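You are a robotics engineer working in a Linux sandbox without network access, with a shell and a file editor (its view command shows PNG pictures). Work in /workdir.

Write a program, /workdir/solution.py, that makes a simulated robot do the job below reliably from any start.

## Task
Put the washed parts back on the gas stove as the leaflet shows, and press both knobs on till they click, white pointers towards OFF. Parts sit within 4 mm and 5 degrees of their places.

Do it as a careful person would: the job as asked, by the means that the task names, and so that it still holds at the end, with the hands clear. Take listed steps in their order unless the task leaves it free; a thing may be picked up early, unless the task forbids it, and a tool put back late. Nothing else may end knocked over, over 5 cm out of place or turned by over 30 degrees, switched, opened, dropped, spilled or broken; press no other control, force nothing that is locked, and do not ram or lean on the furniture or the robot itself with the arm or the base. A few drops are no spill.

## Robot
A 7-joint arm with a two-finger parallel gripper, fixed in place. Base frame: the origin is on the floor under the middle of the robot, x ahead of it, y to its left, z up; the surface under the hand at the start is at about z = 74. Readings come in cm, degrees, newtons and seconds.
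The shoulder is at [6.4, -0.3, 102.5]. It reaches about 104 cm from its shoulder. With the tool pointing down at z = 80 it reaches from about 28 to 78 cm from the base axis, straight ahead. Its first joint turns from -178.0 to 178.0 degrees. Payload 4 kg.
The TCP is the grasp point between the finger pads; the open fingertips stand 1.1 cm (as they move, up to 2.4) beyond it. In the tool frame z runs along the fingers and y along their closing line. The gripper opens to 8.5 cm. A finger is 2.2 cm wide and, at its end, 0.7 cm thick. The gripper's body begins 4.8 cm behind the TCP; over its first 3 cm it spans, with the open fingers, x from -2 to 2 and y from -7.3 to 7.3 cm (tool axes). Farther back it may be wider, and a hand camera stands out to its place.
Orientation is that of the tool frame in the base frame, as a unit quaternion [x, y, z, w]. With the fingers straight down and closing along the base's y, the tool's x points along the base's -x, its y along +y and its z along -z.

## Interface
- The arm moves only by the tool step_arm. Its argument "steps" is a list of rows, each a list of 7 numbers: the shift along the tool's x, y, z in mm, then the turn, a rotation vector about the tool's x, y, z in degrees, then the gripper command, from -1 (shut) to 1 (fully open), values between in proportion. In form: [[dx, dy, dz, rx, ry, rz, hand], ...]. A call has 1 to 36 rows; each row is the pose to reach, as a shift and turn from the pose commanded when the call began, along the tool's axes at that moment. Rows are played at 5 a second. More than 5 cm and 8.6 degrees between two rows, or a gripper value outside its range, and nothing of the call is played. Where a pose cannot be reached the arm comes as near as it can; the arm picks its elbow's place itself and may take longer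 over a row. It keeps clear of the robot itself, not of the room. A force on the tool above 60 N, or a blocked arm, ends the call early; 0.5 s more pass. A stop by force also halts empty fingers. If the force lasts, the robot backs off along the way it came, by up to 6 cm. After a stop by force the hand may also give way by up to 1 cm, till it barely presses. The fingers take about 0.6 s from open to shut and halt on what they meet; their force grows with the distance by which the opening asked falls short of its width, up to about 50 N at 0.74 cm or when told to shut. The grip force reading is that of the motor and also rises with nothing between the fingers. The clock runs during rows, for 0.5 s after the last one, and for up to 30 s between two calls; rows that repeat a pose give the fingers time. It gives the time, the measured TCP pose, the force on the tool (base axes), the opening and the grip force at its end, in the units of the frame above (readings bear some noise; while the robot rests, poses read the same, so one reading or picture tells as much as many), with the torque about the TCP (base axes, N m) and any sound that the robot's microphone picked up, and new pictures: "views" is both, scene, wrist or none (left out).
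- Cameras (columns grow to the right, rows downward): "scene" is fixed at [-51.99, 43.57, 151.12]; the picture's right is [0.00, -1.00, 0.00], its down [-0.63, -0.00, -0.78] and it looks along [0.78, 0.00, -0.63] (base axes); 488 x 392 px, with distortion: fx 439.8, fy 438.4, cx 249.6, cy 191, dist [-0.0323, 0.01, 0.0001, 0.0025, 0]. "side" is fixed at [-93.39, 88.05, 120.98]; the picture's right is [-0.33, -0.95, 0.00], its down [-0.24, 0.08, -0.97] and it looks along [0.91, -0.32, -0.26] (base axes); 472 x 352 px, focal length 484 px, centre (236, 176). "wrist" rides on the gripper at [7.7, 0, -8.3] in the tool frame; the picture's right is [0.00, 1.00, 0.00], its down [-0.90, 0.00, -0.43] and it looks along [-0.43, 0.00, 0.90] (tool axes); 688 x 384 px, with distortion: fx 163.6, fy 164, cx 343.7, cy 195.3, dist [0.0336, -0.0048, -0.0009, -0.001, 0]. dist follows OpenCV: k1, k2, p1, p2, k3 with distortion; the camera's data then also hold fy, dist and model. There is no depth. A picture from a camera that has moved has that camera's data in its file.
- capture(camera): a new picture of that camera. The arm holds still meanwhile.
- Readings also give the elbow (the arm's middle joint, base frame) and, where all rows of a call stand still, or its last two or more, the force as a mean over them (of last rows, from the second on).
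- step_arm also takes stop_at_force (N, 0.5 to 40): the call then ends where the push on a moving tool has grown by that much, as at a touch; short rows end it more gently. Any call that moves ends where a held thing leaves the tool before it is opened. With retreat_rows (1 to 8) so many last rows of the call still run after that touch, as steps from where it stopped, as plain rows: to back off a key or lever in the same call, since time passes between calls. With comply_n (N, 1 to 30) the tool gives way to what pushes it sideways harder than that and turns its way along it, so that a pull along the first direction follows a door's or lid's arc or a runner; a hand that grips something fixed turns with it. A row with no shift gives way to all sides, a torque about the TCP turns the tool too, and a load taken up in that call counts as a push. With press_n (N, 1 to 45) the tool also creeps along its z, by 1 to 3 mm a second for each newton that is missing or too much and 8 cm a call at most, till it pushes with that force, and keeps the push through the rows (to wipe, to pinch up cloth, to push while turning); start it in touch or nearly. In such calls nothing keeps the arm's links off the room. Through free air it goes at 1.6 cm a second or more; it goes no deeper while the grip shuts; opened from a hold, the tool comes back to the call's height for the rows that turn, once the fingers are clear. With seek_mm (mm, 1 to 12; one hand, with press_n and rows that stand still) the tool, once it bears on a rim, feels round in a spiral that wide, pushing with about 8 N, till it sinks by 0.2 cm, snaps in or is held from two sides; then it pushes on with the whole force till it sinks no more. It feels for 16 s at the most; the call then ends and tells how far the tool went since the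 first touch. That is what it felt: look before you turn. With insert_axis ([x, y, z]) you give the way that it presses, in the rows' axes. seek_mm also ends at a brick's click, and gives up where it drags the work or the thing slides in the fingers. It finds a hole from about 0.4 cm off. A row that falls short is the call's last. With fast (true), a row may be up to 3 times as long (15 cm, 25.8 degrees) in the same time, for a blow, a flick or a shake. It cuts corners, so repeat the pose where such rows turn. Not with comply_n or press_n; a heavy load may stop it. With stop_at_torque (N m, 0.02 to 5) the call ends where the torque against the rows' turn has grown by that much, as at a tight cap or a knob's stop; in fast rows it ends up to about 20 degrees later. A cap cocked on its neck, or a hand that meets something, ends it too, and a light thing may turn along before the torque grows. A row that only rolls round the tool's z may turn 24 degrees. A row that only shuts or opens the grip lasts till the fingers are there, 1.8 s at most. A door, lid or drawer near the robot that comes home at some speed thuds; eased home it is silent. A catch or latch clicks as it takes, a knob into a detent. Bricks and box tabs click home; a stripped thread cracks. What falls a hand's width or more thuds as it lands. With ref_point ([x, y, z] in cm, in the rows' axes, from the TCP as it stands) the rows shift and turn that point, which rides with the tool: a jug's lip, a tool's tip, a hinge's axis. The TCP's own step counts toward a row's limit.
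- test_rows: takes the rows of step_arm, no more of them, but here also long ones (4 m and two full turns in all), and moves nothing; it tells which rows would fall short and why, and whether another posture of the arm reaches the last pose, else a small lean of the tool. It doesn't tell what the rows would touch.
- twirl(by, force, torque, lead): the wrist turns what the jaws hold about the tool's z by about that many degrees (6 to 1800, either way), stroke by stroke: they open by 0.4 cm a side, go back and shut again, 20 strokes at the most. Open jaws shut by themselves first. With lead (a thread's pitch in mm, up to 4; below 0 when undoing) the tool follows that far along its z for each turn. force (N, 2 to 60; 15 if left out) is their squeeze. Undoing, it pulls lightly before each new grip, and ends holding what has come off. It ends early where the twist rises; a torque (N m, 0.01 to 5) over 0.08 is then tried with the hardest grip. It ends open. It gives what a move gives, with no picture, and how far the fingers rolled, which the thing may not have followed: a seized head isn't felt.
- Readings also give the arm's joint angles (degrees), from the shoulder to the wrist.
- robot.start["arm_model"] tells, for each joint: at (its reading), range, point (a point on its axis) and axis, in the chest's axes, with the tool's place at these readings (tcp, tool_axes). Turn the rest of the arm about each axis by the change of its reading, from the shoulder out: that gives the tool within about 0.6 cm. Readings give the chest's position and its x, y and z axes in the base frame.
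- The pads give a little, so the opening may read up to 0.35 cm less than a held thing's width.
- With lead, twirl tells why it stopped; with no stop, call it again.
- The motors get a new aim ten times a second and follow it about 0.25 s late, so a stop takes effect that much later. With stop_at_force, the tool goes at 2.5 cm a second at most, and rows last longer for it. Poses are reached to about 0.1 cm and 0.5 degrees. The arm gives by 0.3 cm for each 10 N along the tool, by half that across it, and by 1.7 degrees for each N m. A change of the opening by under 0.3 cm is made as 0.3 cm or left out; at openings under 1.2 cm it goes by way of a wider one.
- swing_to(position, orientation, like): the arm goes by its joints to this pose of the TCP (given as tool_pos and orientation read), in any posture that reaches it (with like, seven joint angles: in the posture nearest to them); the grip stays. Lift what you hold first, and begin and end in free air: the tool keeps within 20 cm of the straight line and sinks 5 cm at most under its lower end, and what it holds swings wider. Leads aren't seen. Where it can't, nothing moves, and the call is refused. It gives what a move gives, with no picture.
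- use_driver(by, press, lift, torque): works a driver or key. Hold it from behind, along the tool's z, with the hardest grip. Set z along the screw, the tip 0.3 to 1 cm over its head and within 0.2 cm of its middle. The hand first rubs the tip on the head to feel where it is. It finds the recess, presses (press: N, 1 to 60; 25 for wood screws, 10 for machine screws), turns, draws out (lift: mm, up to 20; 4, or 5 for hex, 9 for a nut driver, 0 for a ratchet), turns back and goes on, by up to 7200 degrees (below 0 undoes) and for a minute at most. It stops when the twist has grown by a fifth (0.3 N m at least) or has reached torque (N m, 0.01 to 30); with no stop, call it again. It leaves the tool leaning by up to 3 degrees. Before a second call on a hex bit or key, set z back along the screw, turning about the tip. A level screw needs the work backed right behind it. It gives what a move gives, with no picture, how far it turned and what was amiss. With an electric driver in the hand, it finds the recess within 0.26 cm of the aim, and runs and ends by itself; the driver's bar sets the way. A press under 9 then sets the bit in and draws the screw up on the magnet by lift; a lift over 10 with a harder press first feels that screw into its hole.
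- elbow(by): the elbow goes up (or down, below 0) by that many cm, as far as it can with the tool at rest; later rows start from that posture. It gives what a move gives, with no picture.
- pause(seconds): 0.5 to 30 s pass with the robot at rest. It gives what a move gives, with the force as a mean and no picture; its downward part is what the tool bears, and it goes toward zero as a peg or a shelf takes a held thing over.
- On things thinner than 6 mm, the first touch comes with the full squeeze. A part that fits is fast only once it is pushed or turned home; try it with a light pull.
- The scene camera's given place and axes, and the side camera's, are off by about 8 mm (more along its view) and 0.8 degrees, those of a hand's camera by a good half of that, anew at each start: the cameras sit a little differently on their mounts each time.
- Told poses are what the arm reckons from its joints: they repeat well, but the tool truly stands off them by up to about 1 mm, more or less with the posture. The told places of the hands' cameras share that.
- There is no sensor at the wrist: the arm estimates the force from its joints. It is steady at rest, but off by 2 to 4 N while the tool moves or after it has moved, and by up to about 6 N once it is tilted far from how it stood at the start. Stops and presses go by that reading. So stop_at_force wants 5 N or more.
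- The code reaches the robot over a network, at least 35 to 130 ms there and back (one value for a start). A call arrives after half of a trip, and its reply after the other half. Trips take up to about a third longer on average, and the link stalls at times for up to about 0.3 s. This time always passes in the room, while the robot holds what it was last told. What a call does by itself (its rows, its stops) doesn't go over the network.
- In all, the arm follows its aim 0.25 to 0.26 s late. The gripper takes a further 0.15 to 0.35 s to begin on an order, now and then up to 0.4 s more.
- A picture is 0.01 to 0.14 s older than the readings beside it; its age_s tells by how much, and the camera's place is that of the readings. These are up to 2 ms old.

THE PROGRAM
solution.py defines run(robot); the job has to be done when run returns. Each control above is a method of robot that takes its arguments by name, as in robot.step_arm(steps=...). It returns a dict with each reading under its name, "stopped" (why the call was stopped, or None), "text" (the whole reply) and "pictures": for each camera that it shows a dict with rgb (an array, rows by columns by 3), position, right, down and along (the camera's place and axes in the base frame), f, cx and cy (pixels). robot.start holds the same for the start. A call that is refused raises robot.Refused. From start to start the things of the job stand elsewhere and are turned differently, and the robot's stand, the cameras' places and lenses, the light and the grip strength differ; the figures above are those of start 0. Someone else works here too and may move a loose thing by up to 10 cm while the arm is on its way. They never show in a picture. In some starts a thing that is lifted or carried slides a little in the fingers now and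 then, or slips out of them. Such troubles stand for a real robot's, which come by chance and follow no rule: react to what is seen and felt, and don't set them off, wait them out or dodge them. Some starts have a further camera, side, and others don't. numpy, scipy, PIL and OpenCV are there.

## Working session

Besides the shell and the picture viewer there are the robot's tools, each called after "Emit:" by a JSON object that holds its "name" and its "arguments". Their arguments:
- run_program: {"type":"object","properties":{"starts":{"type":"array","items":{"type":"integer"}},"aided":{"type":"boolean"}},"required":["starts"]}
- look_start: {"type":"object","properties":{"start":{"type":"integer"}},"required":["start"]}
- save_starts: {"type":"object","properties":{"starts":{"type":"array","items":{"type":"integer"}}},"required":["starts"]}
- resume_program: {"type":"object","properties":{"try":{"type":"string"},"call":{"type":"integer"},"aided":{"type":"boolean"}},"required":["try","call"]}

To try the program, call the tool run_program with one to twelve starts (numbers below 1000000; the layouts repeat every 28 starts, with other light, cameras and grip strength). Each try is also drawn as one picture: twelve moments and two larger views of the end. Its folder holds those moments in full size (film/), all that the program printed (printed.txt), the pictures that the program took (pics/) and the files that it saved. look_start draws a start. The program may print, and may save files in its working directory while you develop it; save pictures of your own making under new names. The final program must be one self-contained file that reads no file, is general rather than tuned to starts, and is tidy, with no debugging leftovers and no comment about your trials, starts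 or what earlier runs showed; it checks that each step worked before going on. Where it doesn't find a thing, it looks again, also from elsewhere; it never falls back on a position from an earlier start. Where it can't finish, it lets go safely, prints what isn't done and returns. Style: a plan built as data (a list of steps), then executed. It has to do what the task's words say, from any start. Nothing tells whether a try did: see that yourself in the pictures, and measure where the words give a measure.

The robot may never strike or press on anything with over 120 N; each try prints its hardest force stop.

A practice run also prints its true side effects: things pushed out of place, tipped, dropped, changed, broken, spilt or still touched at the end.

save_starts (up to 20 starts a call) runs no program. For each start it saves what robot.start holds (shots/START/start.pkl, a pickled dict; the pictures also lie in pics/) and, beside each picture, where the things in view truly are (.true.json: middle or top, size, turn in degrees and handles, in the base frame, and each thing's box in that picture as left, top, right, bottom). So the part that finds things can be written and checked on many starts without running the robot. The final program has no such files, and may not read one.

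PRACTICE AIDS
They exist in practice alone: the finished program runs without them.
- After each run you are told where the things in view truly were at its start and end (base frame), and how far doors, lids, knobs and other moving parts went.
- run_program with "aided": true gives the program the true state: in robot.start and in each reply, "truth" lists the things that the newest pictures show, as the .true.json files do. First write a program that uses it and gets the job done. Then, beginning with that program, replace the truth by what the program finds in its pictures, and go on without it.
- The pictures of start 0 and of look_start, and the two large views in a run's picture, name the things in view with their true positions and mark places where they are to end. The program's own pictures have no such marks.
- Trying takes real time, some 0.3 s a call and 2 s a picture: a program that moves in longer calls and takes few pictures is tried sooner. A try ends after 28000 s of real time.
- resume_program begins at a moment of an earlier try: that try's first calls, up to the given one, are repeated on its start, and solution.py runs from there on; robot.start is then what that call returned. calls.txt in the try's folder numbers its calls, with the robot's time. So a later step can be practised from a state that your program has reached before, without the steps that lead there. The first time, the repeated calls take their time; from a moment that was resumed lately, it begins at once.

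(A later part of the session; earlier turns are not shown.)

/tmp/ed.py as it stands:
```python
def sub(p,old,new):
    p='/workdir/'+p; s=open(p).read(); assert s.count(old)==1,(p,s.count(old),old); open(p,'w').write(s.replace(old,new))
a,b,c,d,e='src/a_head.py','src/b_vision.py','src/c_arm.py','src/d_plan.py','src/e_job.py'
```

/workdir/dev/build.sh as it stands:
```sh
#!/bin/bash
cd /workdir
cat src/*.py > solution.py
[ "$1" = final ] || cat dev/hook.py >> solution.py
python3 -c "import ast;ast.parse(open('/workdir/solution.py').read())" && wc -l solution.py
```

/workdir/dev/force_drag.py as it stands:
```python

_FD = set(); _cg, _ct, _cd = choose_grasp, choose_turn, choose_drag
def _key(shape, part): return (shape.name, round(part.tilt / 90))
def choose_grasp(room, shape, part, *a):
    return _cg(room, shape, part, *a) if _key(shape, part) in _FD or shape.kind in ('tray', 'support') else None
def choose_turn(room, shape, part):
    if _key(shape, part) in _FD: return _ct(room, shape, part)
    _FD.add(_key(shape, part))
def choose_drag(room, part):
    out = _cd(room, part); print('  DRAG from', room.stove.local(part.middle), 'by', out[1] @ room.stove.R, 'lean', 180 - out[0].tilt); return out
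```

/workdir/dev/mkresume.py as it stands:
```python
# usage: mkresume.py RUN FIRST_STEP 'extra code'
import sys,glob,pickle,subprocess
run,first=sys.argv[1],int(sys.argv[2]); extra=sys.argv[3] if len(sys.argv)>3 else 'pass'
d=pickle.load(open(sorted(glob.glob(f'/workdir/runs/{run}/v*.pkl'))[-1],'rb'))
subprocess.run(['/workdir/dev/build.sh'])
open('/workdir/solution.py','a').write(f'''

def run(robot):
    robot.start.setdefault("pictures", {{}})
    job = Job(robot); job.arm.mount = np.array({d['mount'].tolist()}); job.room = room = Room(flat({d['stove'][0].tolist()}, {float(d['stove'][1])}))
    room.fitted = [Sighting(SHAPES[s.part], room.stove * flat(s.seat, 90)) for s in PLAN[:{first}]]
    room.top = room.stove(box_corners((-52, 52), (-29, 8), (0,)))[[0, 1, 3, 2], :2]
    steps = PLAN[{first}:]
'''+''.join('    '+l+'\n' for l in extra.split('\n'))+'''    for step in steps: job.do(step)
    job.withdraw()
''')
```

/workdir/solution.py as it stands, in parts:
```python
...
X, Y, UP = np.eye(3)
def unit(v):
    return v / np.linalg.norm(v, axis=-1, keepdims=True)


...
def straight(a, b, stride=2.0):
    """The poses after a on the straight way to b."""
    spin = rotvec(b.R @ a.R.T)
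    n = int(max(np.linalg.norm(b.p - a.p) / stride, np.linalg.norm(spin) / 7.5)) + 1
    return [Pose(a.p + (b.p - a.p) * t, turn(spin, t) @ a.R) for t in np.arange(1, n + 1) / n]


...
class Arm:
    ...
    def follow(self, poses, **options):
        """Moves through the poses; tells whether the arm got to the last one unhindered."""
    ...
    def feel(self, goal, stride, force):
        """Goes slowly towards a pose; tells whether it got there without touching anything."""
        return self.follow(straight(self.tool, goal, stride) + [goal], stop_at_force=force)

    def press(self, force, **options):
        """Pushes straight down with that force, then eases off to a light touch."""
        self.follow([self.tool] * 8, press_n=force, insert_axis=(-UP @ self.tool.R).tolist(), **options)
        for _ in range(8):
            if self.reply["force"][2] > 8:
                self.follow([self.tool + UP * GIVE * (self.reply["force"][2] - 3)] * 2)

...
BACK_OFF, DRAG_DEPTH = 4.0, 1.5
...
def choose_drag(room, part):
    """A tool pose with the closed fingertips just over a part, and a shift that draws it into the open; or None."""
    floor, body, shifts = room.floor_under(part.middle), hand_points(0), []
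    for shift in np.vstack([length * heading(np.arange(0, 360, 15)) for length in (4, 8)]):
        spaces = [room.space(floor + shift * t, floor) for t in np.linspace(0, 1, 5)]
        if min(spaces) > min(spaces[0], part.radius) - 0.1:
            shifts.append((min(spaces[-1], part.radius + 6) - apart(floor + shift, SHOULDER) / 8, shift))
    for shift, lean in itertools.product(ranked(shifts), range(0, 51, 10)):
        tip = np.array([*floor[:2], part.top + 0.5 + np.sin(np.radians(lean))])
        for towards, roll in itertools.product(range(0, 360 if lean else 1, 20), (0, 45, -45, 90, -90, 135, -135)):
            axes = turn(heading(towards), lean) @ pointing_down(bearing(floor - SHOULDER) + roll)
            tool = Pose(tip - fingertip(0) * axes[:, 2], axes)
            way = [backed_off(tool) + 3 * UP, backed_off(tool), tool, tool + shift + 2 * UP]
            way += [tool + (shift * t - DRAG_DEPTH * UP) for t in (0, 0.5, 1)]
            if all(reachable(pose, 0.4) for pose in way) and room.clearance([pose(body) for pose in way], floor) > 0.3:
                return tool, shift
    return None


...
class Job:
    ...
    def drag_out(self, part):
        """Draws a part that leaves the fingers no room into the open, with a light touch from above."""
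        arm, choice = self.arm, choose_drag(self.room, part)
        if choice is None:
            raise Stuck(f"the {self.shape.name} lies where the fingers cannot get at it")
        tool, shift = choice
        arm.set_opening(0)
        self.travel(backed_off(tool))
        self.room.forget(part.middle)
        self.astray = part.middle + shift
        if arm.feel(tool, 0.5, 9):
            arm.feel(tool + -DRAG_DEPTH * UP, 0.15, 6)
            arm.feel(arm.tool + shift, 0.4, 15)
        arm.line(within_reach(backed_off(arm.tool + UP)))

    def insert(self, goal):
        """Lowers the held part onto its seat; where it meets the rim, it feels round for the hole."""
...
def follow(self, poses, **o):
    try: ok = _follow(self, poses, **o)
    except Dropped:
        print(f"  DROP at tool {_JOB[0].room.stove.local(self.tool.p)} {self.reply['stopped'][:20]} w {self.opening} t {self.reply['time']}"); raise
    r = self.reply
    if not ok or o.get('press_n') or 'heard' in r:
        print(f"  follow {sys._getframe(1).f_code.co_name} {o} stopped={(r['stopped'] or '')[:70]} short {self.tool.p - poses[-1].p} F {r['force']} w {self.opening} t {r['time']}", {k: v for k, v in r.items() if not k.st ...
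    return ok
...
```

```bash
cd /workdir && cut -c1-200 runs/016_start18/log.txt | grep -E 'DRAG|SEARCH|follow|SET|DROP|knob:'; dev/build.sh; cat dev/force_drag.py >> solution.py
```

```text
  SEARCH v6 47s -> (array([-26.24,  -6.17,  -6.65]), 'err [0.04 0.05 0.01] tilt 180.0/180 yaw 120.4')
  DRAG from [-26.24  -6.17  -6.65] by [-5.52 -5.79  0.  ] lean 20.0
  follow feel {'stop_at_force': 6} stopped=stopped in row 8: the force on the tool changed by as much as was aske short [0.09 0.05 0.99] F [-1.1, 1.0, -0.4] w 0.0 t 730.5 {}
  SEARCH v12 47s -> (array([-26.24,  -6.29,  -6.65]), 'err [0.12 0.05 0.01] tilt 180.0/180 yaw -109.2')
left knob: it is no longer where it was seen
  SEARCH v19 51s -> (array([-26.23,  -6.32,  -6.65]), 'err [0.09 0.04 0.01] tilt 180.0/180 yaw -85.7')
  SET DOWN at [-36.24  -5.14  -5.99] tilt 95
  follow feel {'stop_at_force': 6} stopped=stopped in row 13: the force on the tool changed by as much as was ask short [-0.01  0.05  0.65] F [-1.6, -0.1, 5.5] w 3.36 t 847.6 {}
  SEARCH v27 52s -> (array([-36.58,  -4.25,  -6.07]), 'err [-0.09 -0.06  0.1 ] tilt 104.7/94 yaw -133.2')
  DRAG from [-36.58  -4.25  -6.07] by [ 4.16 -6.83  0.  ] lean 0.0
  follow feel {'stop_at_force': 6} stopped=stopped in row 10: the force on the tool changed by as much as was ask short [ 0.02 -0.01  0.69] F [-2.7, 0.1, 3.0] w 0.0 t 900.8 {}
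  SEARCH v33 56s -> (array([-36.68,  -4.02,  -6.02]), 'err [0.04 0.03 0.05] tilt 97.3/94 yaw -97.6')
  SET DOWN at [-36.07  -5.74  -7.22] tilt 18
  follow feel {'stop_at_force': 6} stopped=stopped in row 14: the force on the tool changed by as much as was ask short [-0.01 -0.05  0.54] F [-1.5, -3.2, 3.2] w 3.43 t 971.1 {}
  SEARCH v41 50s -> (array([-36.42,  -5.18,  -6.65]), 'err [ 0.07 -0.    0.01] tilt 0.0/0 yaw -1.6')
  DRAG from [-36.42  -5.18  -6.65] by [ 4.16 -6.83  0.  ] lean 0.0
  follow feel {'stop_at_force': 6} stopped=stopped in row 9: the force on the tool changed by as much as was aske short [0.01 0.   0.94] F [-2.2, 1.2, -0.1] w 0.0 t 1023.8 {}
  SEARCH v47 53s -> (array([-35.73,  -6.37,  -6.65]), 'err [0.06 0.04 0.01] tilt 0.0/0 yaw 1.6')
  follow feel {'stop_at_force': 7} stopped=stopped in row 14: the force on the tool changed by as much as was ask short [-0.03 -0.01  0.74] F [-3.6, 1.4, 2.1] w 3.29 t 1096.4 {}
  follow feel {'stop_at_force': 7} stopped=stopped in row 9: the force on the tool changed by as much as was aske short [ 0.07 -0.03  0.58] F [-1.0, 0.6, 2.0] w 0.0 t 1106.4 {}
  follow press {'press_n': 20, 'insert_axis': [0.004467830222451547, -0.00019399262828012544, 0.9999900003799854]} stopped= short [ 0.   -0.01 -0.04] F [-5.2, -0.4, 19.9] w 0.0 t 1108.6 {'mean force':
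  follow press {'press_n': 32, 'insert_axis': [-0.004467830222451547, 0.00019399262828012544, 0.9999900003799854]} stopped= short [-0.04 -0.02 -0.13] F [-9.8, -0.4, 31.7] w 0.0 t 1112.6 {'mean force':
1579 solution.py
```

Emit:
{"name": "run_program", "arguments": {"starts": [22,23], "aided": true}}

```text
start 22: the program ran to its end; ended at 1038 s after 543 calls; force stops 1, the hardest at 60 N; side effects: none; picture: runs/017_start22/film.png
truly, at the start (base frame, cm): gas stove middle [63.0, 9.4, 78.8], turned -89.0 degrees; large drip tray middle [38.5, -30.3, 74.8], turned -89.0 degrees; large burner cup middle [39.4, 8.7, 75.2], turned -106.0 degrees; large brass burner ring middle [65.9, -24.4, 74.9], turned 93.0 degrees; large burner cap middle [40.5, 38.9, 74.8], turned -157.0 degrees; large pan support middle [75.5, 46.7, 77.4], turned 82.0 degrees; small drip tray middle [46.0, 50.8, 74.8], turned -176.0 degrees; small burner cup middle [34.4, 0.8, 75.2], turned -89.0 degrees; small brass burner ring middle [36.1, 17.5, 74.9], turned 13.0 degrees; small burner cap middle [50.9, -21.1, 74.8], turned -177.0 degrees; small pan support middle [60.2, -44.8, 77.4], turned -82.0 degrees; stove knob middle [57.0, 41.5, 75.1], turned 98.0 degrees; stove knob middle [50.4, -29.3, 75.1], turned -163.0 degrees; leaflet middle [91.6, 3.2, 87.3], turned -96.0 degrees
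truly, at the end (base frame, cm): gas stove middle [63.0, 9.4, 78.8], turned -89.0 degrees; large drip tray middle [63.6, 22.9, 82.6], turned 1.0 degrees; large burner cup middle [63.6, 22.9, 83.8], turned -84.0 degrees; large brass burner ring middle [63.6, 22.9, 85.3], turned 168.0 degrees; large burner cap middle [63.6, 23.0, 86.3], turned 173.0 degrees; large pan support middle [63.8, 22.9, 85.2], turned 91.0 degrees; small drip tray middle [64.2, -4.2, 82.6], turned 142.0 degrees; small burner cup middle [64.3, -4.0, 83.8], turned -91.0 degrees; small brass burner ring middle [64.2, -4.1, 85.3], turned -18.0 degrees; small burner cap middle [64.3, -4.0, 86.3], turned -117.0 degrees; small pan support middle [64.2, -4.1, 85.2], turned 1.0 degrees; stove knob middle [52.0, 13.3, 83.0], turned -88.0 degrees; stove knob middle [52.2, 4.9, 83.0], turned -88.0 degrees
All parts are back on the stove.

start 23: the program ran to its end; ended at 1045 s after 538 calls; force stops 0; side effects: none; picture: runs/017_start23/film.png
truly, at the start (base frame, cm): gas stove middle [56.5, 41.8, 78.8], turned -52.0 degrees; large drip tray middle [71.1, -5.5, 74.8], turned -16.0 degrees; large burner cup middle [33.0, 26.2, 75.2], turned -37.0 degrees; large brass burner ring middle [47.6, 11.2, 74.9], turned -148.0 degrees; large burner cap middle [20.4, 38.4, 74.8], turned 57.0 degrees; large pan support middle [29.2, 69.3, 77.4], turned 71.0 degrees; small drip tray middle [12.7, 51.1, 74.8], turned -40.0 degrees; small burner cup middle [44.2, 21.2, 75.2], turned -39.0 degrees; small brass burner ring middle [26.4, 32.0, 74.9], turned 18.0 degrees; small burner cap middle [57.0, 1.3, 74.8], turned 42.0 degrees; small pan support middle [78.1, 13.1, 77.4],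 turned -45.0 degrees; stove knob middle [7.4, 63.6, 75.1], turned 107.0 degrees; stove knob middle [88.9, 3.9, 75.1], turned -91.0 degrees
truly, at the end (base frame, cm): gas stove middle [56.5, 41.8, 78.8], turned -52.0 degrees; large drip tray middle [48.8, 52.9, 82.6], turned 22.0 degrees; large burner cup middle [49.0, 53.0, 83.8], turned -25.0 degrees; large brass burner ring middle [48.9, 52.9, 85.3], turned -117.0 degrees; large burner cap middle [48.9, 52.9, 86.3], turned 36.0 degrees; large pan support middle [48.8, 52.9, 85.2], turned 38.0 degrees; small drip tray middle [65.6, 31.9, 82.6], turned -107.0 degrees; small burner cup middle [65.7, 31.8, 83.8], turned -47.0 degrees; small brass burner ring middle [65.7, 31.8, 85.3], turned -5.0 degrees; small burner cap middle [65.7, 31.7, 86.3], turned 65.0 degrees; small pan support middle [65.6, 31.8, 85.2], turned -51.0 degrees; stove knob middle [45.3, 38.2, 83.0], turned -51.0 degrees; stove knob middle [50.6, 31.7, 83.0], turned -51.0 degrees
All parts are back on the stove.
```

```bash
cd /workdir && for s in 22 23; do cut -c1-190 runs/017_start$s/log.txt | grep -E -A2 'DRAG' | grep -v '^--'; done; grep -n -B8 -A6 '60 N\|above' runs/017_start22/log.txt | cut -c1-220 | head -40
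```

```text
  DRAG from [  0.15 -24.58  -6.55] by [2.89 2.77 0.  ] lean 0.0
  SEARCH v41 67s -> (array([  2.41, -22.63,  -6.55]), 'err [ 0.02 -0.07  0.  ] tilt 0.0/0 yaw 0.0')
  v42 take large cup score 0.55 moved [-0.   -0.02 -0.  ] [0. 0. 0.] | before err [ 0.02 -0.07  0.  ] tilt 0.0/0 yaw 0.0 | after err [ 0.02 -0.06  0.  ] tilt 0.0/0 yaw 0.0
  DRAG from [  7.93 -29.78  -6.55] by [0.08 4.   0.  ] lean 0.0
  SEARCH v54 55s -> (array([  8.03, -26.34,  -6.55]), 'err [ 0.03 -0.06  0.  ] tilt 0.0/0 yaw 0.0')
  v55 take small cup score 0.52 moved [ 0.  0. -0.] [0. 0. 0.] | before err [ 0.03 -0.06  0.  ] tilt 0.0/0 yaw 0.0 | after err [ 0.04 -0.07  0.  ] tilt 0.0/0 yaw 0.0
  DRAG from [33.81  1.23 -6.85] by [-2.07 -3.42  0.  ] lean 0.0
  SEARCH v67 73s -> (array([31.9 , -1.69, -6.85]), 'err [-0.02 -0.11  0.  ] tilt 0.0/0 yaw 0.0')
  v68 take large ring score 0.62 moved [-0.05 -0.02  0.  ] [0. 0. 0.] | before err [-0.02 -0.11  0.  ] tilt 0.0/0 yaw 0.0 | after err [-0.04 -0.06  0.  ] tilt 0.0/0 yaw 0.0
  DRAG from [ -8.77 -27.71  -6.85] by [7.01 3.85 0.  ] lean 0.0
  follow feel {'stop_at_force': 6} stopped=stopped in row 8: the force on the tool passed its limit at 60 N (the  short [0.05 0.03 0.86] F [-0.4, 0.2, 1.2] w 0.0 t 488.1 {'stops so far': '1,
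  SEARCH v80 71s -> (array([ -1.91, -23.92,  -6.85]), 'err [ 0.04 -0.07  0.  ] tilt 0.0/0 yaw 0.0')
  DRAG from [-30.06 -22.84  -6.95] by [-5.54  5.77  0.  ] lean 0.0
  follow feel {'stop_at_force': 6} stopped=stopped in row 7: the force on the tool changed by as much as was aske short [0.04 0.03 1.08] F [0.7, -0.2, -1.6] w 0.0 t 590.9 {'stops so far': '1
  SEARCH v93 53s -> (array([-30.23, -22.66,  -6.95]), 'err [ 0.1  -0.04  0.  ] tilt 0.0/0 yaw 0.0')
  DRAG from [ 30.18 -13.71  -6.95] by [ 1.91 -7.77  0.  ] lean 0.0
  follow feel {'stop_at_force': 6} stopped=stopped in row 7: the force on the tool changed by as much as was aske short [-0.01  0.    1.11] F [-1.0, 1.8, 0.4] w 0.0 t 685.0 {'stops so far': 
  SEARCH v106 49s -> (array([ 30.41, -14.36,  -6.95]), 'err [-0.02 -0.09  0.  ] tilt 0.0/0 yaw 0.0')
  DRAG from [-32.26  -6.21  -6.65] by [-0.17 -8.    0.  ] lean 0.0
  follow feel {'stop_at_force': 6} stopped=stopped in row 9: the force on the tool changed by as much as was aske short [-0.01  0.04  0.98] F [-0.4, -0.2, -1.3] w 0.0 t 867.1 {'stops so far'
  SEARCH v133 54s -> (array([-32.34,  -6.95,  -6.65]), 'err [ 0.07 -0.    0.  ] tilt 0.0/0 yaw -0.5')
  DRAG from [ -2.53 -29.03  -6.55] by [0.59 3.96 0.  ] lean 0.0
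  SEARCH v41 73s -> (array([ -1.95, -26.33,  -6.55]), 'err [ 0.04 -0.01 -0.01] tilt 0.0/0 yaw 0.0')
  v42 take large cup score 0.52 moved [ 0.    0.01 -0.  ] [0. 0. 0.] | before err [ 0.04 -0.01 -0.01] tilt 0.0/0 yaw 0.0 | after err [ 0.05 -0.02 -0.01] tilt 0.0/0 yaw 0.0
  DRAG from [  8.39 -23.37  -6.55] by [-3.72 -1.47  0.  ] lean 0.0
  SEARCH v54 61s -> (array([  5.14, -24.76,  -6.55]), 'err [-0.02  0.02 -0.01] tilt 0.0/0 yaw 0.0')
  v55 take small cup score 0.48 moved [-0.01 -0.01  0.  ] [0. 0. 0.] | before err [-0.02  0.02 -0.01] tilt 0.0/0 yaw 0.0 | after err [-0.04  0.02 -0.01] tilt 0.0/0 yaw 0.0
  DRAG from [ 18.33 -26.89  -6.85] by [-7.34  3.18  0.  ] lean 0.0
  SEARCH v67 71s -> (array([ 11.53, -23.8 ,  -6.85]), 'err [ 0.    0.   -0.01] tilt 0.0/0 yaw 0.0')
  v68 take large ring score 0.64 moved [-0.01  0.02 -0.  ] [0. 0. 0.] | before err [ 0.    0.   -0.01] tilt 0.0/0 yaw 0.0 | after err [ 0.   -0.01 -0.01] tilt 0.0/0 yaw 0.0
  DRAG from [-11.13 -30.55  -6.85] by [6.43 4.76 0.  ] lean 0.0
  follow feel {'stop_at_force': 6} stopped=stopped in row 8: the force on the tool changed by as much as was aske short [-0.02  0.04  0.88] F [-1.3, -0.3, 0.7] w 0.0 t 493.6 {}
  SEARCH v80 76s -> (array([ -4.93, -25.84,  -6.85]), 'err [-0.03  0.03 -0.01] tilt 0.0/0 yaw 0.0')
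  DRAG from [-19.84 -31.28  -6.95] by [6.43 4.76 0.  ] lean 0.0
  follow feel {'stop_at_force': 6} stopped=stopped in row 6: the force on the tool changed by as much as was aske short [-0.03  0.01  1.06] F [-1.5, -1.3, 1.4] w 0.0 t 593.6 {}
  SEARCH v93 51s -> (array([-19.76, -31.27,  -6.95]), 'err [ 0.   -0.03 -0.01] tilt 0.0/0 yaw 0.0')
  DRAG from [ 31.98 -25.69  -6.95] by [-7.34  3.18  0.  ] lean 0.0
  follow feel {'stop_at_force': 6} stopped=stopped in row 7: the force on the tool changed by as much as was aske short [0.02 0.02 1.05] F [-1.0, 0.2, 0.8] w 0.0 t 688.1 {}
  SEARCH v106 44s -> (array([ 31.67, -25.6 ,  -6.95]), 'err [ 0.02  0.01 -0.01] tilt 0.0/0 yaw 0.0')
  DRAG from [-47.71 -25.77  -6.65] by [7.95 0.91 0.  ] lean 0.0
  follow feel {'stop_at_force': 6} stopped=stopped in row 9: the force on the tool changed by as much as was aske short [-0.01 -0.01  0.96] F [-0.3, 0.2, 0.7] w 0.0 t 867.5 {}
  SEARCH v133 50s -> (array([-47.19, -25.74,  -6.65]), 'err [-0.02  0.09 -0.01] tilt 0.0/0 yaw 1.3')
49-  grip w 6.72 f 36.7 tilt 180
50-  v69 measure_held large ring score 0.61 moved [ 0.01 -0.06 -0.08] [0.07 0.68 0.12] | before err [-0.1  -0.09  0.01] tilt 0.0/0 yaw 0.0 | after err [-0.04 -0.05  0.09] tilt 0.7/0 yaw 0.0
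51-  v70 measure_held large ring score 0.55 moved [-0.02 -0.05 -0.01] [-0.03  0.27  0.07] | before err [ 0.05 -0.15 -0.01] tilt 0.4/1 yaw 0.0 | after err [ 0.   -0.12  0.  ] tilt 0.6/1 yaw 0.0
52-  follow feel {'stop_at_force': 7} stopped=stopped in row 11: the force on the tool changed by as much as was ask short [-0.01  0.    0.57] F [-1.6, 0.4, -0.3] w 6.72 t 467.3 {}
53-  v73 check large ring score 0.60 moved [-0.07 -0.06  0.04] [ 0.14 -1.09 -0.  ] | before err [ 0.11 -0.09  0.05] tilt 0.0/0 yaw 0.0 | after err [ 0.04 -0.06  0.01] tilt 1.1/0 yaw 0.0
54-== right brass ring t=476.1 joints [16.8, 37.9, 3.8, 75.9, -2.7, 66.1, 2.2]
55-  v74 scan [('small ring', 1.19)]
56-  DRAG from [ -8.77 -27.71  -6.85] by [7.01 3.85 0.  ] lean 0.0
57:  follow feel {'stop_at_force': 6} stopped=stopped in row 8: the force on the tool passed its limit at 60 N (the  short [0.05 0.03 0.86] F [-0.4, 0.2, 1.2] w 0.0 t 488.1 {'stops so far': '1, the hardest at 60 N'}
58-  SEARCH v80 71s -> (array([ -1.91, -23.92,  -6.85]), 'err [ 0.04 -0.07  0.  ] tilt 0.0/0 yaw 0.0')
59-  v81 take small ring score 0.63 moved [ 0.03 -0.02 -0.  ] [0. 0. 0.] | before err [ 0.04 -0.07  0.  ] tilt 0.0/0 yaw 0.0 | after err [ 0.06 -0.05  0.  ] tilt 0.0/0 yaw 0.0
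60-  grip w 5.53 f 36.1 tilt 180
61-  v82 measure_held small ring score 0.61 moved [ 0.   -0.04  0.  ] [-0.09  0.58 -0.01] | before err [ 0.04 -0.06  0.05] tilt 0.0/0 yaw 0.0 | after err [ 0.02 -0.02  0.05] tilt 0.6/0 yaw 0.0
62-  v83 measure_held small ring score 0.57 moved [-0.01 -0.03 -0.03] [-0.13  0.13  0.02] | before err [ 0.02 -0.08 -0.01] tilt 0.3/0 yaw 0.0 | after err [ 0.01 -0.04  0.02] tilt 0.2/0 yaw 0.0
63:  follow feel {'stop_at_force': 7} stopped=stopped in row 12: the force on the tool changed by as much as was ask short [-0.07 -0.01  0.58] F [-0.1, 0.1, 0.2] w 5.53 t 568.3 {'stops so far': '1, the hardest at 60 N'}
64-  v86 check small ring score 0.57 moved [-0.09 -0.04  0.04] [ 0.14 -0.78 -0.  ] | before err [ 0.08 -0.08  0.05] tilt 0.0/0 yaw 0.0 | after err [-0.   -0.04  0.01] tilt 0.8/0 yaw 0.0
65-== left burner cap t=577.5 joints [-7.6, 33.2, 5.9, 84.7, -3.7, 62.1, 3.1]
66-  v87 scan [('large cap', 1.03)]
67-  DRAG from [-30.06 -22.84  -6.95] by [-5.54  5.77  0.  ] lean 0.0
68:  follow feel {'stop_at_force': 6} stopped=stopped in row 7: the force on the tool changed by as much as was aske short [0.04 0.03 1.08] F [0.7, -0.2, -1.6] w 0.0 t 590.9 {'stops so far': '1, the hardest at 60 N'}
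69-  SEARCH v93 53s -> (array([-30.23, -22.66,  -6.95]), 'err [ 0.1  -0.04  0.  ] tilt 0.0/0 yaw 0.0')
70-  v94 take large cap score 0.78 moved [ 0.01 -0.01 -0.  ] [0. 0. 0.] | before err [ 0.1  -0.04  0.  ] tilt 0.0/0 yaw 0.0 | after err [ 0.1  -0.02  0.  ] tilt 0.0/0 yaw 0.0
71-  grip w 5.75 f 36.3 tilt 180
72-  v95 measure_held large cap score 0.75 moved [-0.05 -0.08  0.08] [0.04 0.01 0.32] | before err [ 0.1  -0.06  0.06] tilt 0.0/0 yaw 0.0 | after err [ 0.01 -0.05 -0.02] tilt 0.0/0 yaw 0.0
73-  v96 measure_held large cap score 0.45 moved [ 0.1  -0.03 -0.13] [ 0.    1.15 -0.04] | before err [ 0.12 -0.18  0.06] tilt 0.3/0 yaw 0.0 | after err [ 0.18 -0.12  0.19] tilt 1.1/0 yaw 0.0
74:  follow feel {'stop_at_force': 7} stopped=stopped in row 12: the force on the tool changed by as much as was ask short [-0.02  0.02  0.57] F [0.1, -1.0, -0.9] w 5.75 t 663.1 {'stops so far': '1, the hardest at 60 N'}
75-  v99 check large cap score 0.53 moved [ 0.02 -0.09  0.09] [-0.59  0.06  0.  ] | before err [ 0.11 -0.19  0.05] tilt 0.0/0 yaw 0.0 | after err [ 0.08 -0.1  -0.04] tilt 0.6/0 yaw 0.0
76-== right burner cap t=671.9 joints [12.8, 37.3, -3.6, 74.9, 2.3, 67.6, -1.5]
77-  v100 scan [('knob', 1.09), ('small cap', 0.98)]
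78-  DRAG from [ 30.18 -13.71  -6.95] by [ 1.91 -7.77  0.  ] lean 0.0
79:  follow feel {'stop_at_force': 6} stopped=stopped in row 7: the force on the tool changed by as much as was aske short [-0.01  0.    1.11] F [-1.0, 1.8, 0.4] w 0.0 t 685.0 {'stops so far': '1, the hardest at 60 N'}
80-  SEARCH v106 49s -> (array([ 30.41, -14.36,  -6.95]), 'err [-0.02 -0.09  0.  ] tilt 0.0/0 yaw 0.0')
81-  v107 take small cap score 0.70 moved [-0.01 -0.    0.  ] [0. 0. 0.] | before err [-0.02 -0.09  0.  ] tilt 0.0/0 yaw 0.0 | after err [-0.02 -0.08  0.  ] tilt 0.0/0 yaw 0.0
82-  grip w 4.55 f 37.2 tilt 180
83-  v108 measure_held small cap score 0.79 moved [-0.01 -0.06  0.06] [0.04 0.5  0.2 ] | before err [-0.07 -0.1   0.05] tilt 0.0/0 yaw 0.0 | after err [-0.03 -0.06 -0.01] tilt 0.5/0 yaw 0.0
84-  v109 measure_held small cap score 0.44 moved [-0.04 -0.03 -0.  ] [ 0.04 -0.06 -0.05] | before err [ 0.02 -0.15  0.02] tilt 0.1/0 yaw 0.0 | after err [-0.01 -0.12  0.02] tilt 0.2/0 yaw 0.0
85:  follow feel {'stop_at_force': 7} stopped=stopped in row 10: the force on the tool changed by as much as was ask short [0.06 0.03 0.7 ] F [-0.7, 0.2, 2.0] w 4.55 t 754.5 {'stops so far': '1, the hardest at 60 N'}
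86-  v112 check small cap score 0.53 moved [ 0.03 -0.09  0.06] [ 0.38 -0.11  0.  ] | before err [-0.02 -0.18  0.05] tilt 0.0/0 yaw 0.0 | after err [ 0.01 -0.1  -0.01] tilt 0.4/0 yaw 0.0
87-== left pan support t=763.6 joints [-8.1, 32.8, 5.4, 83.1, -3.6, 64.3, 3.3]
88-  v113 scan [('large support', 1.08), ('knob', 1.05)]
```

```bash
cd /workdir && python3 - <<'E'
exec(open('/tmp/ed.py').read())
sub(d,'''        tip = np.array([*floor[:2], part.top + 0.5 + np.sin(np.radians(lean))])
''','''        tip = np.array([*floor[:2], part.top + 0.5 + np.sin(np.radians(lean))]) + (part.radius - 1.5) * unit(shift)
''')
sub(d,'just over a part, and','just over a part, and')
sub(c,'''    def press(self, force, **options):
        """Pushes straight down with that force, then eases off to a light touch."""
        self.follow([self.tool] * 8, press_n=force, insert_axis=(-UP @ self.tool.R).tolist(), **options)
''','''    def press(self, force, shift=np.zeros(3), **options):
        """Pushes straight down with that force, and on along a level shift; then eases off to a light touch."""
        poses = [self.tool] * 8 + (straight(self.tool, self.tool + shift, 0.4) if shift.any() else [])
        self.follow(poses, press_n=force, insert_axis=(-UP @ self.tool.R).tolist(), **options)
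''')
sub(e,'''        if arm.feel(tool, 0.5, 9):
            arm.feel(tool + -DRAG_DEPTH * UP, 0.15, 6)
            arm.feel(arm.tool + shift, 0.4, 15)
''','''        if arm.feel(tool, 0.5, 9):
            if arm.feel(tool + -DRAG_DEPTH * UP, 0.15, 6):
                arm.feel(arm.tool + shift, 0.4, 15)  # the fingertips stand in its hole
            else:
                arm.press(8, shift)
''')
E
python3 dev/mkresume.py 014_start18 10 'job.astray = room.stove((-28.8,-11,6)); steps = steps[:1]
room.loose = [Sighting(SHAPES["knob"], flat((42.1,-49.2,74)))]'; cat dev/force_drag.py >> solution.py
```

```text
1582 solution.py
```

Emit:
{"name": "resume_program", "arguments": {"try": "014_start18", "call": 405, "aided": true}}

```text
start 18: the program ran to its end; ended at 1047 s after 154 calls; force stops 0; side effects: none; picture: runs/018_start18/film.png
truly, at the start (base frame, cm): gas stove middle [61.9, -0.8, 78.8], turned -91.0 degrees; large drip tray middle [44.2, -35.1, 74.8], turned -93.0 degrees; large burner cup middle [40.3, 29.8, 75.2], turned -165.0 degrees; large brass burner ring middle [38.2, 0.2, 74.9], turned 44.0 degrees; large burner cap middle [41.5, 10.9, 74.8], turned 1.0 degrees; large pan support middle [78.3, 38.1, 77.4], turned 33.0 degrees; small drip tray middle [37.6, 47.1, 74.8], turned 9.0 degrees; small burner cup middle [41.6, 21.2, 75.2], turned 177.0 degrees; small brass burner ring middle [33.2, 12.5, 74.9], turned -177.0 degrees; small burner cap middle [33.1, -22.2, 74.8], turned 37.0 degrees; small pan support middle [66.4, -45.4, 77.4], turned -165.0 degrees; stove knob middle [56.5, 44.9, 75.1], turned 99.0 degrees; stove knob middle [42.1, -49.2, 75.1], turned 92.0 degrees
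truly, at the end (base frame, cm): gas stove middle [61.9, -0.8, 78.8], turned -91.0 degrees; large drip tray middle [63.1, 12.6, 82.6], turned -50.0 degrees; large burner cup middle [63.2, 12.8, 83.8], turned 164.0 degrees; large brass burner ring middle [63.1, 12.7, 85.3], turned 58.0 degrees; large burner cap middle [63.2, 12.6, 86.3], turned 0.0 degrees; large pan support middle [63.2, 12.7, 85.2], turned -1.0 degrees; small drip tray middle [62.6, -14.3, 82.6], turned -72.0 degrees; small burner cup middle [62.6, -14.3, 83.8], turned 123.0 degrees; small brass burner ring middle [62.5, -14.3, 85.3], turned 154.0 degrees; small burner cap middle [62.5, -14.2, 86.3], turned 67.0 degrees; small pan support middle [62.6, -14.3, 85.2], turned -91.0 degrees; stove knob middle [51.1, 3.7, 83.0], turned -92.0 degrees; stove knob middle [42.1, -49.2, 75.1], turned 92.0 degrees
left knob: it is no longer where it was seen
```

```bash
cd /workdir && cut -c1-260 runs/018_start18/log.txt | grep -E -A3 'DRAG' | sed "s/'insert_axis': \[[^]]*\]//" | cut -c1-170; dev/build.sh; cat dev/force_drag.py >> solution.py
```

```text
  DRAG from [-26.24  -6.19  -6.65] by [-5.52 -5.79  0.  ] lean 19.99999999999997
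  follow feel {'stop_at_force': 6} stopped=stopped in row 8: the force on the tool changed by as much as was aske short [0.08 0.07 0.99] F [-0.5, 0.9, 2.8] w 0.0 t 727.4 
  follow press {'press_n': 8, } stopped= short [ 0.27 -0.19 -2.18] F [2.8, -2.6, 8.0] w 0.0 t 733.5 {}
  SEARCH v12 41s -> (array([-25.83,  -6.2 ,  -6.65]), 'err [0.09 0.03 0.01] tilt 180.0/180 yaw 85.8')
--
  DRAG from [-36.74  -3.98  -5.97] by [ 4.16 -6.83  0.  ] lean 0.0
  follow feel {'stop_at_force': 6} stopped=stopped in row 9: the force on the tool changed by as much as was aske short [0.03 0.03 0.66] F [-1.6, 0.1, 2.4] w 0.0 t 888.0 
  follow press {'press_n': 8, } stopped= short [-0.03 -0.09 -2.65] F [-0.6, 0.8, 0.5] w 0.0 t 894.1 {}
  SEARCH v33 46s -> (array([-36.77,  -5.55,  -6.65]), 'err [0.01 0.06 0.01] tilt 0.0/0 yaw -0.6')
  DRAG from [-36.77  -5.55  -6.65] by [ 4.16 -6.83  0.  ] lean 0.0
  follow feel {'stop_at_force': 6} stopped=stopped in row 7: the force on the tool changed by as much as was aske short [-0.01 -0.02  0.95] F [-1.0, 0.9, 1.7] w 0.0 t 941
  follow press {'press_n': 8, } stopped= short [0.38 0.26 0.01] F [1.3, 2.9, 8.5] w 0.0 t 947.1 {}
  SEARCH v39 53s -> (array([-33.17, -11.57,  -6.65]), 'err [0.   0.01 0.01] tilt 0.0/0 yaw -1.2')
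1582 solution.py
```

Emit:
{"name": "run_program", "arguments": {"starts": [24,25], "aided": true}}

```text
start 24: the program ran to its end; ended at 1173 s after 598 calls; force stops 0; side effects: none; picture: runs/019_start24/film.png
truly, at the start (base frame, cm): gas stove middle [46.4, 39.3, 78.8], turned -45.0 degrees; large drip tray middle [65.9, -6.1, 74.8], turned 45.0 degrees; large burner cup middle [27.2, 25.6, 75.2], turned -72.0 degrees; large brass burner ring middle [45.9, 9.3, 74.9], turned 38.0 degrees; large burner cap middle [8.1, 75.4, 74.8], turned 126.0 degrees; large pan support middle [25.2, 71.3, 77.4], turned -41.0 degrees; small drip tray middle [4.7, 48.1, 74.8], turned 171.0 degrees; small burner cup middle [38.2, 18.1, 75.2], turned -19.0 degrees; small brass burner ring middle [13.8, 37.5, 74.9], turned 55.0 degrees; small burner cap middle [62.2, 13.1, 74.8], turned -140.0 degrees; small pan support middle [80.6, 13.7, 77.4], turned 115.0 degrees; stove knob middle [0.1, 65.4, 75.1], turned 28.0 degrees; stove knob middle [55.3, -2.3, 75.1], turned -127.0 degrees
truly, at the end (base frame, cm): gas stove middle [46.4, 39.3, 78.8], turned -45.0 degrees; large drip tray middle [37.4, 49.4, 82.6], turned 120.0 degrees; large burner cup middle [37.6, 49.6, 83.8], turned -73.0 degrees; large brass burner ring middle [37.5, 49.7, 85.3], turned 69.0 degrees; large burner cap middle [37.4, 49.7, 86.3], turned 94.0 degrees; large pan support middle [37.5, 49.5, 85.2], turned -45.0 degrees; small drip tray middle [56.4, 30.3, 82.6], turned 128.0 degrees; small burner cup middle [56.6, 30.4, 83.8], turned -131.0 degrees; small brass burner ring middle [56.6, 30.4, 85.3], turned 8.0 degrees; small burner cap middle [56.6, 30.3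, 86.3], turned -108.0 degrees; small pan support middle [56.5, 30.4, 85.2], turned 135.0 degrees; stove knob middle [41.6, 28.6, 83.0], turned -45.0 degrees; stove knob middle [35.6, 34.5, 83.0], turned -45.0 degrees
right drip tray: it is no longer where it was seen
left burner cap: it slipped out of the fingers
left burner cap: it is no longer where it was seen
All parts are back on the stove.

start 25: the program ran to its end; ended at 1037 s after 548 calls; force stops 0; side effects: none; picture: runs/019_start25/film.png
truly, at the start (base frame, cm): gas stove middle [37.8, 46.9, 78.8], turned -43.0 degrees; large drip tray middle [59.3, -1.3, 74.8], turned 52.0 degrees; large burner cup middle [19.5, 32.7, 75.2], turned 92.0 degrees; large brass burner ring middle [31.4, 18.2, 74.9], turned 130.0 degrees; large burner cap middle [5.6, 45.5, 74.8], turned 153.0 degrees; large pan support middle [11.5, 84.1, 77.4], turned -2.0 degrees; small drip tray middle [0.5, 61.6, 74.8], turned -37.0 degrees; small burner cup middle [25.3, 25.3, 75.2], turned -30.0 degrees; small brass burner ring middle [12.5, 40.0, 74.9], turned -80.0 degrees; small burner cap middle [46.0, 6.2, 74.8], turned -41.0 degrees; small pan support middle [73.6, 19.9, 77.4], turned -95.0 degrees; stove knob middle [-8.9, 67.5, 75.1], turned -23.0 degrees; stove knob middle [52.2, 14.9, 75.1], turned 177.0 degrees
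truly, at the end (base frame, cm): gas stove middle [37.8, 46.9, 78.8], turned -43.0 degrees; large drip tray middle [28.5, 56.9, 82.6], turned 145.0 degrees; large burner cup middle [28.7, 56.8, 83.8], turned 96.0 degrees; large brass burner ring middle [28.6, 56.8, 85.3], turned 168.0 degrees; large burner cap middle [28.6, 56.9, 86.3], turned 141.0 degrees; large pan support middle [28.6, 56.8, 85.2], turned -43.0 degrees; small drip tray middle [48.4, 38.4, 82.6], turned -79.0 degrees; small burner cup middle [48.3, 38.4, 83.8], turned -65.0 degrees; small brass burner ring middle [48.4, 38.4, 85.3], turned -128.0 degrees; small burner cap middle [48.4, 38.5, 86.3], turned -12.0 degrees; small pan support middle [48.4, 38.3, 85.2], turned -43.0 degrees; stove knob middle [33.4, 36.0, 83.0], turned -43.0 degrees; stove knob middle [27.3, 41.7, 83.0], turned -44.0 degrees
All parts are back on the stove.
```

```bash
cd /workdir && for s in 24 25; do sed "s/'insert_axis': \[[^]]*\]//" runs/019_start$s/log.txt | grep -E -A3 'DRAG' | grep -v '^--\|take\|follow feel' | cut -c1-150; done
```

```text
  DRAG from [ -3.83 -24.14  -6.55] by [-3.86  1.03  0.  ] lean 0.0
  follow press {'press_n': 8, } stopped= short [ 0.15  0.08 -0.44] F [2.5, -3.2, 9.5] w 0.0 t 204.4 {}
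  SEARCH v44 84s -> (array([ -6.51, -22.97,  -6.55]), 'err [ 0.02  0.   -0.01] tilt 0.0/0 yaw 0.0')
  DRAG from [  9.26 -21.64  -6.55] by [-3.86 -1.04  0.  ] lean 0.0
  follow press {'press_n': 8, } stopped= short [ 0.4  -0.09 -0.87] F [4.6, -3.1, 7.3] w 0.0 t 306.9 {}
  SEARCH v57 75s -> (array([  5.68, -22.52,  -6.19]), 'err [-0.04 -0.01 -0.05] tilt 37.7/37 yaw 0.0')
  DRAG from [ 20.88 -22.35  -6.85] by [-8.   -0.01  0.  ] lean 0.0
  follow press {'press_n': 8, } stopped= short [ 0.1   0.02 -0.03] F [0.7, -1.4, 7.1] w 0.0 t 412.8 {}
  SEARCH v70 90s -> (array([ 14.03, -22.51,  -6.85]), 'err [-0.03 -0.01 -0.01] tilt 0.0/0 yaw 0.0')
  DRAG from [-21.8  -25.25  -6.85] by [7.73 2.08 0.  ] lean 0.0
  follow press {'press_n': 8, } stopped= short [-0.11  0.17 -0.05] F [-2.8, 1.5, 8.9] w 0.0 t 520.5 {}
  SEARCH v83 69s -> (array([-15.53, -23.5 ,  -6.85]), 'err [-0.02  0.01 -0.01] tilt 0.0/0 yaw 0.0')
  DRAG from [-52.56  -2.48  -6.95] by [ 6.93 -3.99  0.  ] lean 10.000000000000028
  follow press {'press_n': 8, } stopped= short [-0.15  0.67 -1.55] F [-3.4, 7.9, 8.2] w 0.0 t 628.5 {}
  SEARCH v96 49s -> (array([-52.33,  -2.24,  -6.95]), 'err [ 0.02 -0.03 -0.01] tilt 0.0/0 yaw 0.0')
  DRAG from [29.76 -8.21 -6.95] by [ 5.66 -5.65  0.  ] lean 0.0
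  follow press {'press_n': 8, } stopped= short [ 0.17  0.55 -1.55] F [0.2, 7.4, 8.6] w 0.0 t 837.7 {}
  SEARCH v125 46s -> (array([ 31.75, -10.27,  -6.95]), 'err [-0.05  0.   -0.01] tilt 0.0/0 yaw 0.0')
  DRAG from [ 35.68 -23.99  -6.65] by [-2.    3.46  0.  ] lean 0.0
  follow press {'press_n': 8, } stopped= short [ 0.17 -0.39  0.01] F [-2.0, -6.0, 7.9] w 0.0 t 1009.3 {}
  SEARCH v152 49s -> (array([ 34.06, -20.9 ,  -6.65]), 'err [-0.04 -0.05 -0.01] tilt 0.0/0 yaw -0.6')
  DRAG from [ -3.74 -23.79  -6.55] by [2.11 3.4  0.  ] lean 1.2074182791366184e-06
  follow press {'press_n': 8, } stopped= short [-0.12 -0.23 -2.3 ] F [-1.1, -0.4, 1.6] w 0.0 t 190.4 {}
  SEARCH v41 85s -> (array([ -4.16, -25.7 ,  -6.55]), 'err [-0.02  0.14 -0.  ] tilt 0.0/0 yaw 0.0')
  DRAG from [  5.64 -25.2   -6.55] by [-2.74  2.92  0.  ] lean 0.0
  SEARCH v54 73s -> (array([  4.21, -24.54,  -6.55]), 'err [ 0.07  0.06 -0.  ] tilt 0.0/0 yaw 0.0')
  grip w 4.77 f 38.1 tilt 180
  DRAG from [ 14.91 -26.2   -6.85] by [-2.74  2.92  0.  ] lean 0.0
  follow press {'press_n': 8, } stopped= short [-0.08 -0.21 -0.03] F [-0.2, -3.8, 9.0] w 0.0 t 390.5 {}
  SEARCH v67 88s -> (array([ 13.1 , -24.12,  -6.85]), 'err [ 0.04  0.08 -0.  ] tilt 0.0/0 yaw 0.0')
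  DRAG from [-13.8  -23.33  -6.85] by [3.89 0.91 0.  ] lean 1.2074182791366184e-06
  follow press {'press_n': 8, } stopped= short [ 0.02  0.   -1.07] F [-1.0, -0.3, 0.0] w 0.0 t 492.0 {}
  SEARCH v80 75s -> (array([-13.68, -23.43,  -6.85]), 'err [-0.02  0.11 -0.  ] tilt 0.0/0 yaw 0.0')
  DRAG from [-22.62 -24.05  -6.95] by [7.79 1.82 0.  ] lean 1.2074182791366184e-06
  follow press {'press_n': 8, } stopped= short [-0.03  0.15  0.  ] F [-2.0, 0.6, 5.4] w 0.0 t 601.1 {}
  SEARCH v93 48s -> (array([-14.95, -22.11,  -6.95]), 'err [-0.04  0.14 -0.  ] tilt 0.0/0 yaw 0.0')
  DRAG from [ 33.85 -25.01  -6.95] by [-7.66  2.32  0.  ] lean 0.0
  follow press {'press_n': 8, } stopped= short [ 0.21 -0.17 -1.56] F [1.5, -5.4, 8.6] w 0.0 t 694.1 {}
  SEARCH v106 46s -> (array([ 33.95, -25.33,  -6.95]), 'err [ 0.02  0.03 -0.  ] tilt 0.0/0 yaw 0.0')
  DRAG from [ 32.35 -14.33  -6.65] by [-0.26 -8.    0.  ] lean 0.0
  follow press {'press_n': 8, } stopped= short [ 0.39  0.2  -0.01] F [4.1, 2.5, 8.1] w 0.0 t 878.5 {}
  SEARCH v133 48s -> (array([ 32.32, -21.62,  -6.65]), 'err [ 0.08  0.06 -0.  ] tilt 0.0/0 yaw -0.1')
```

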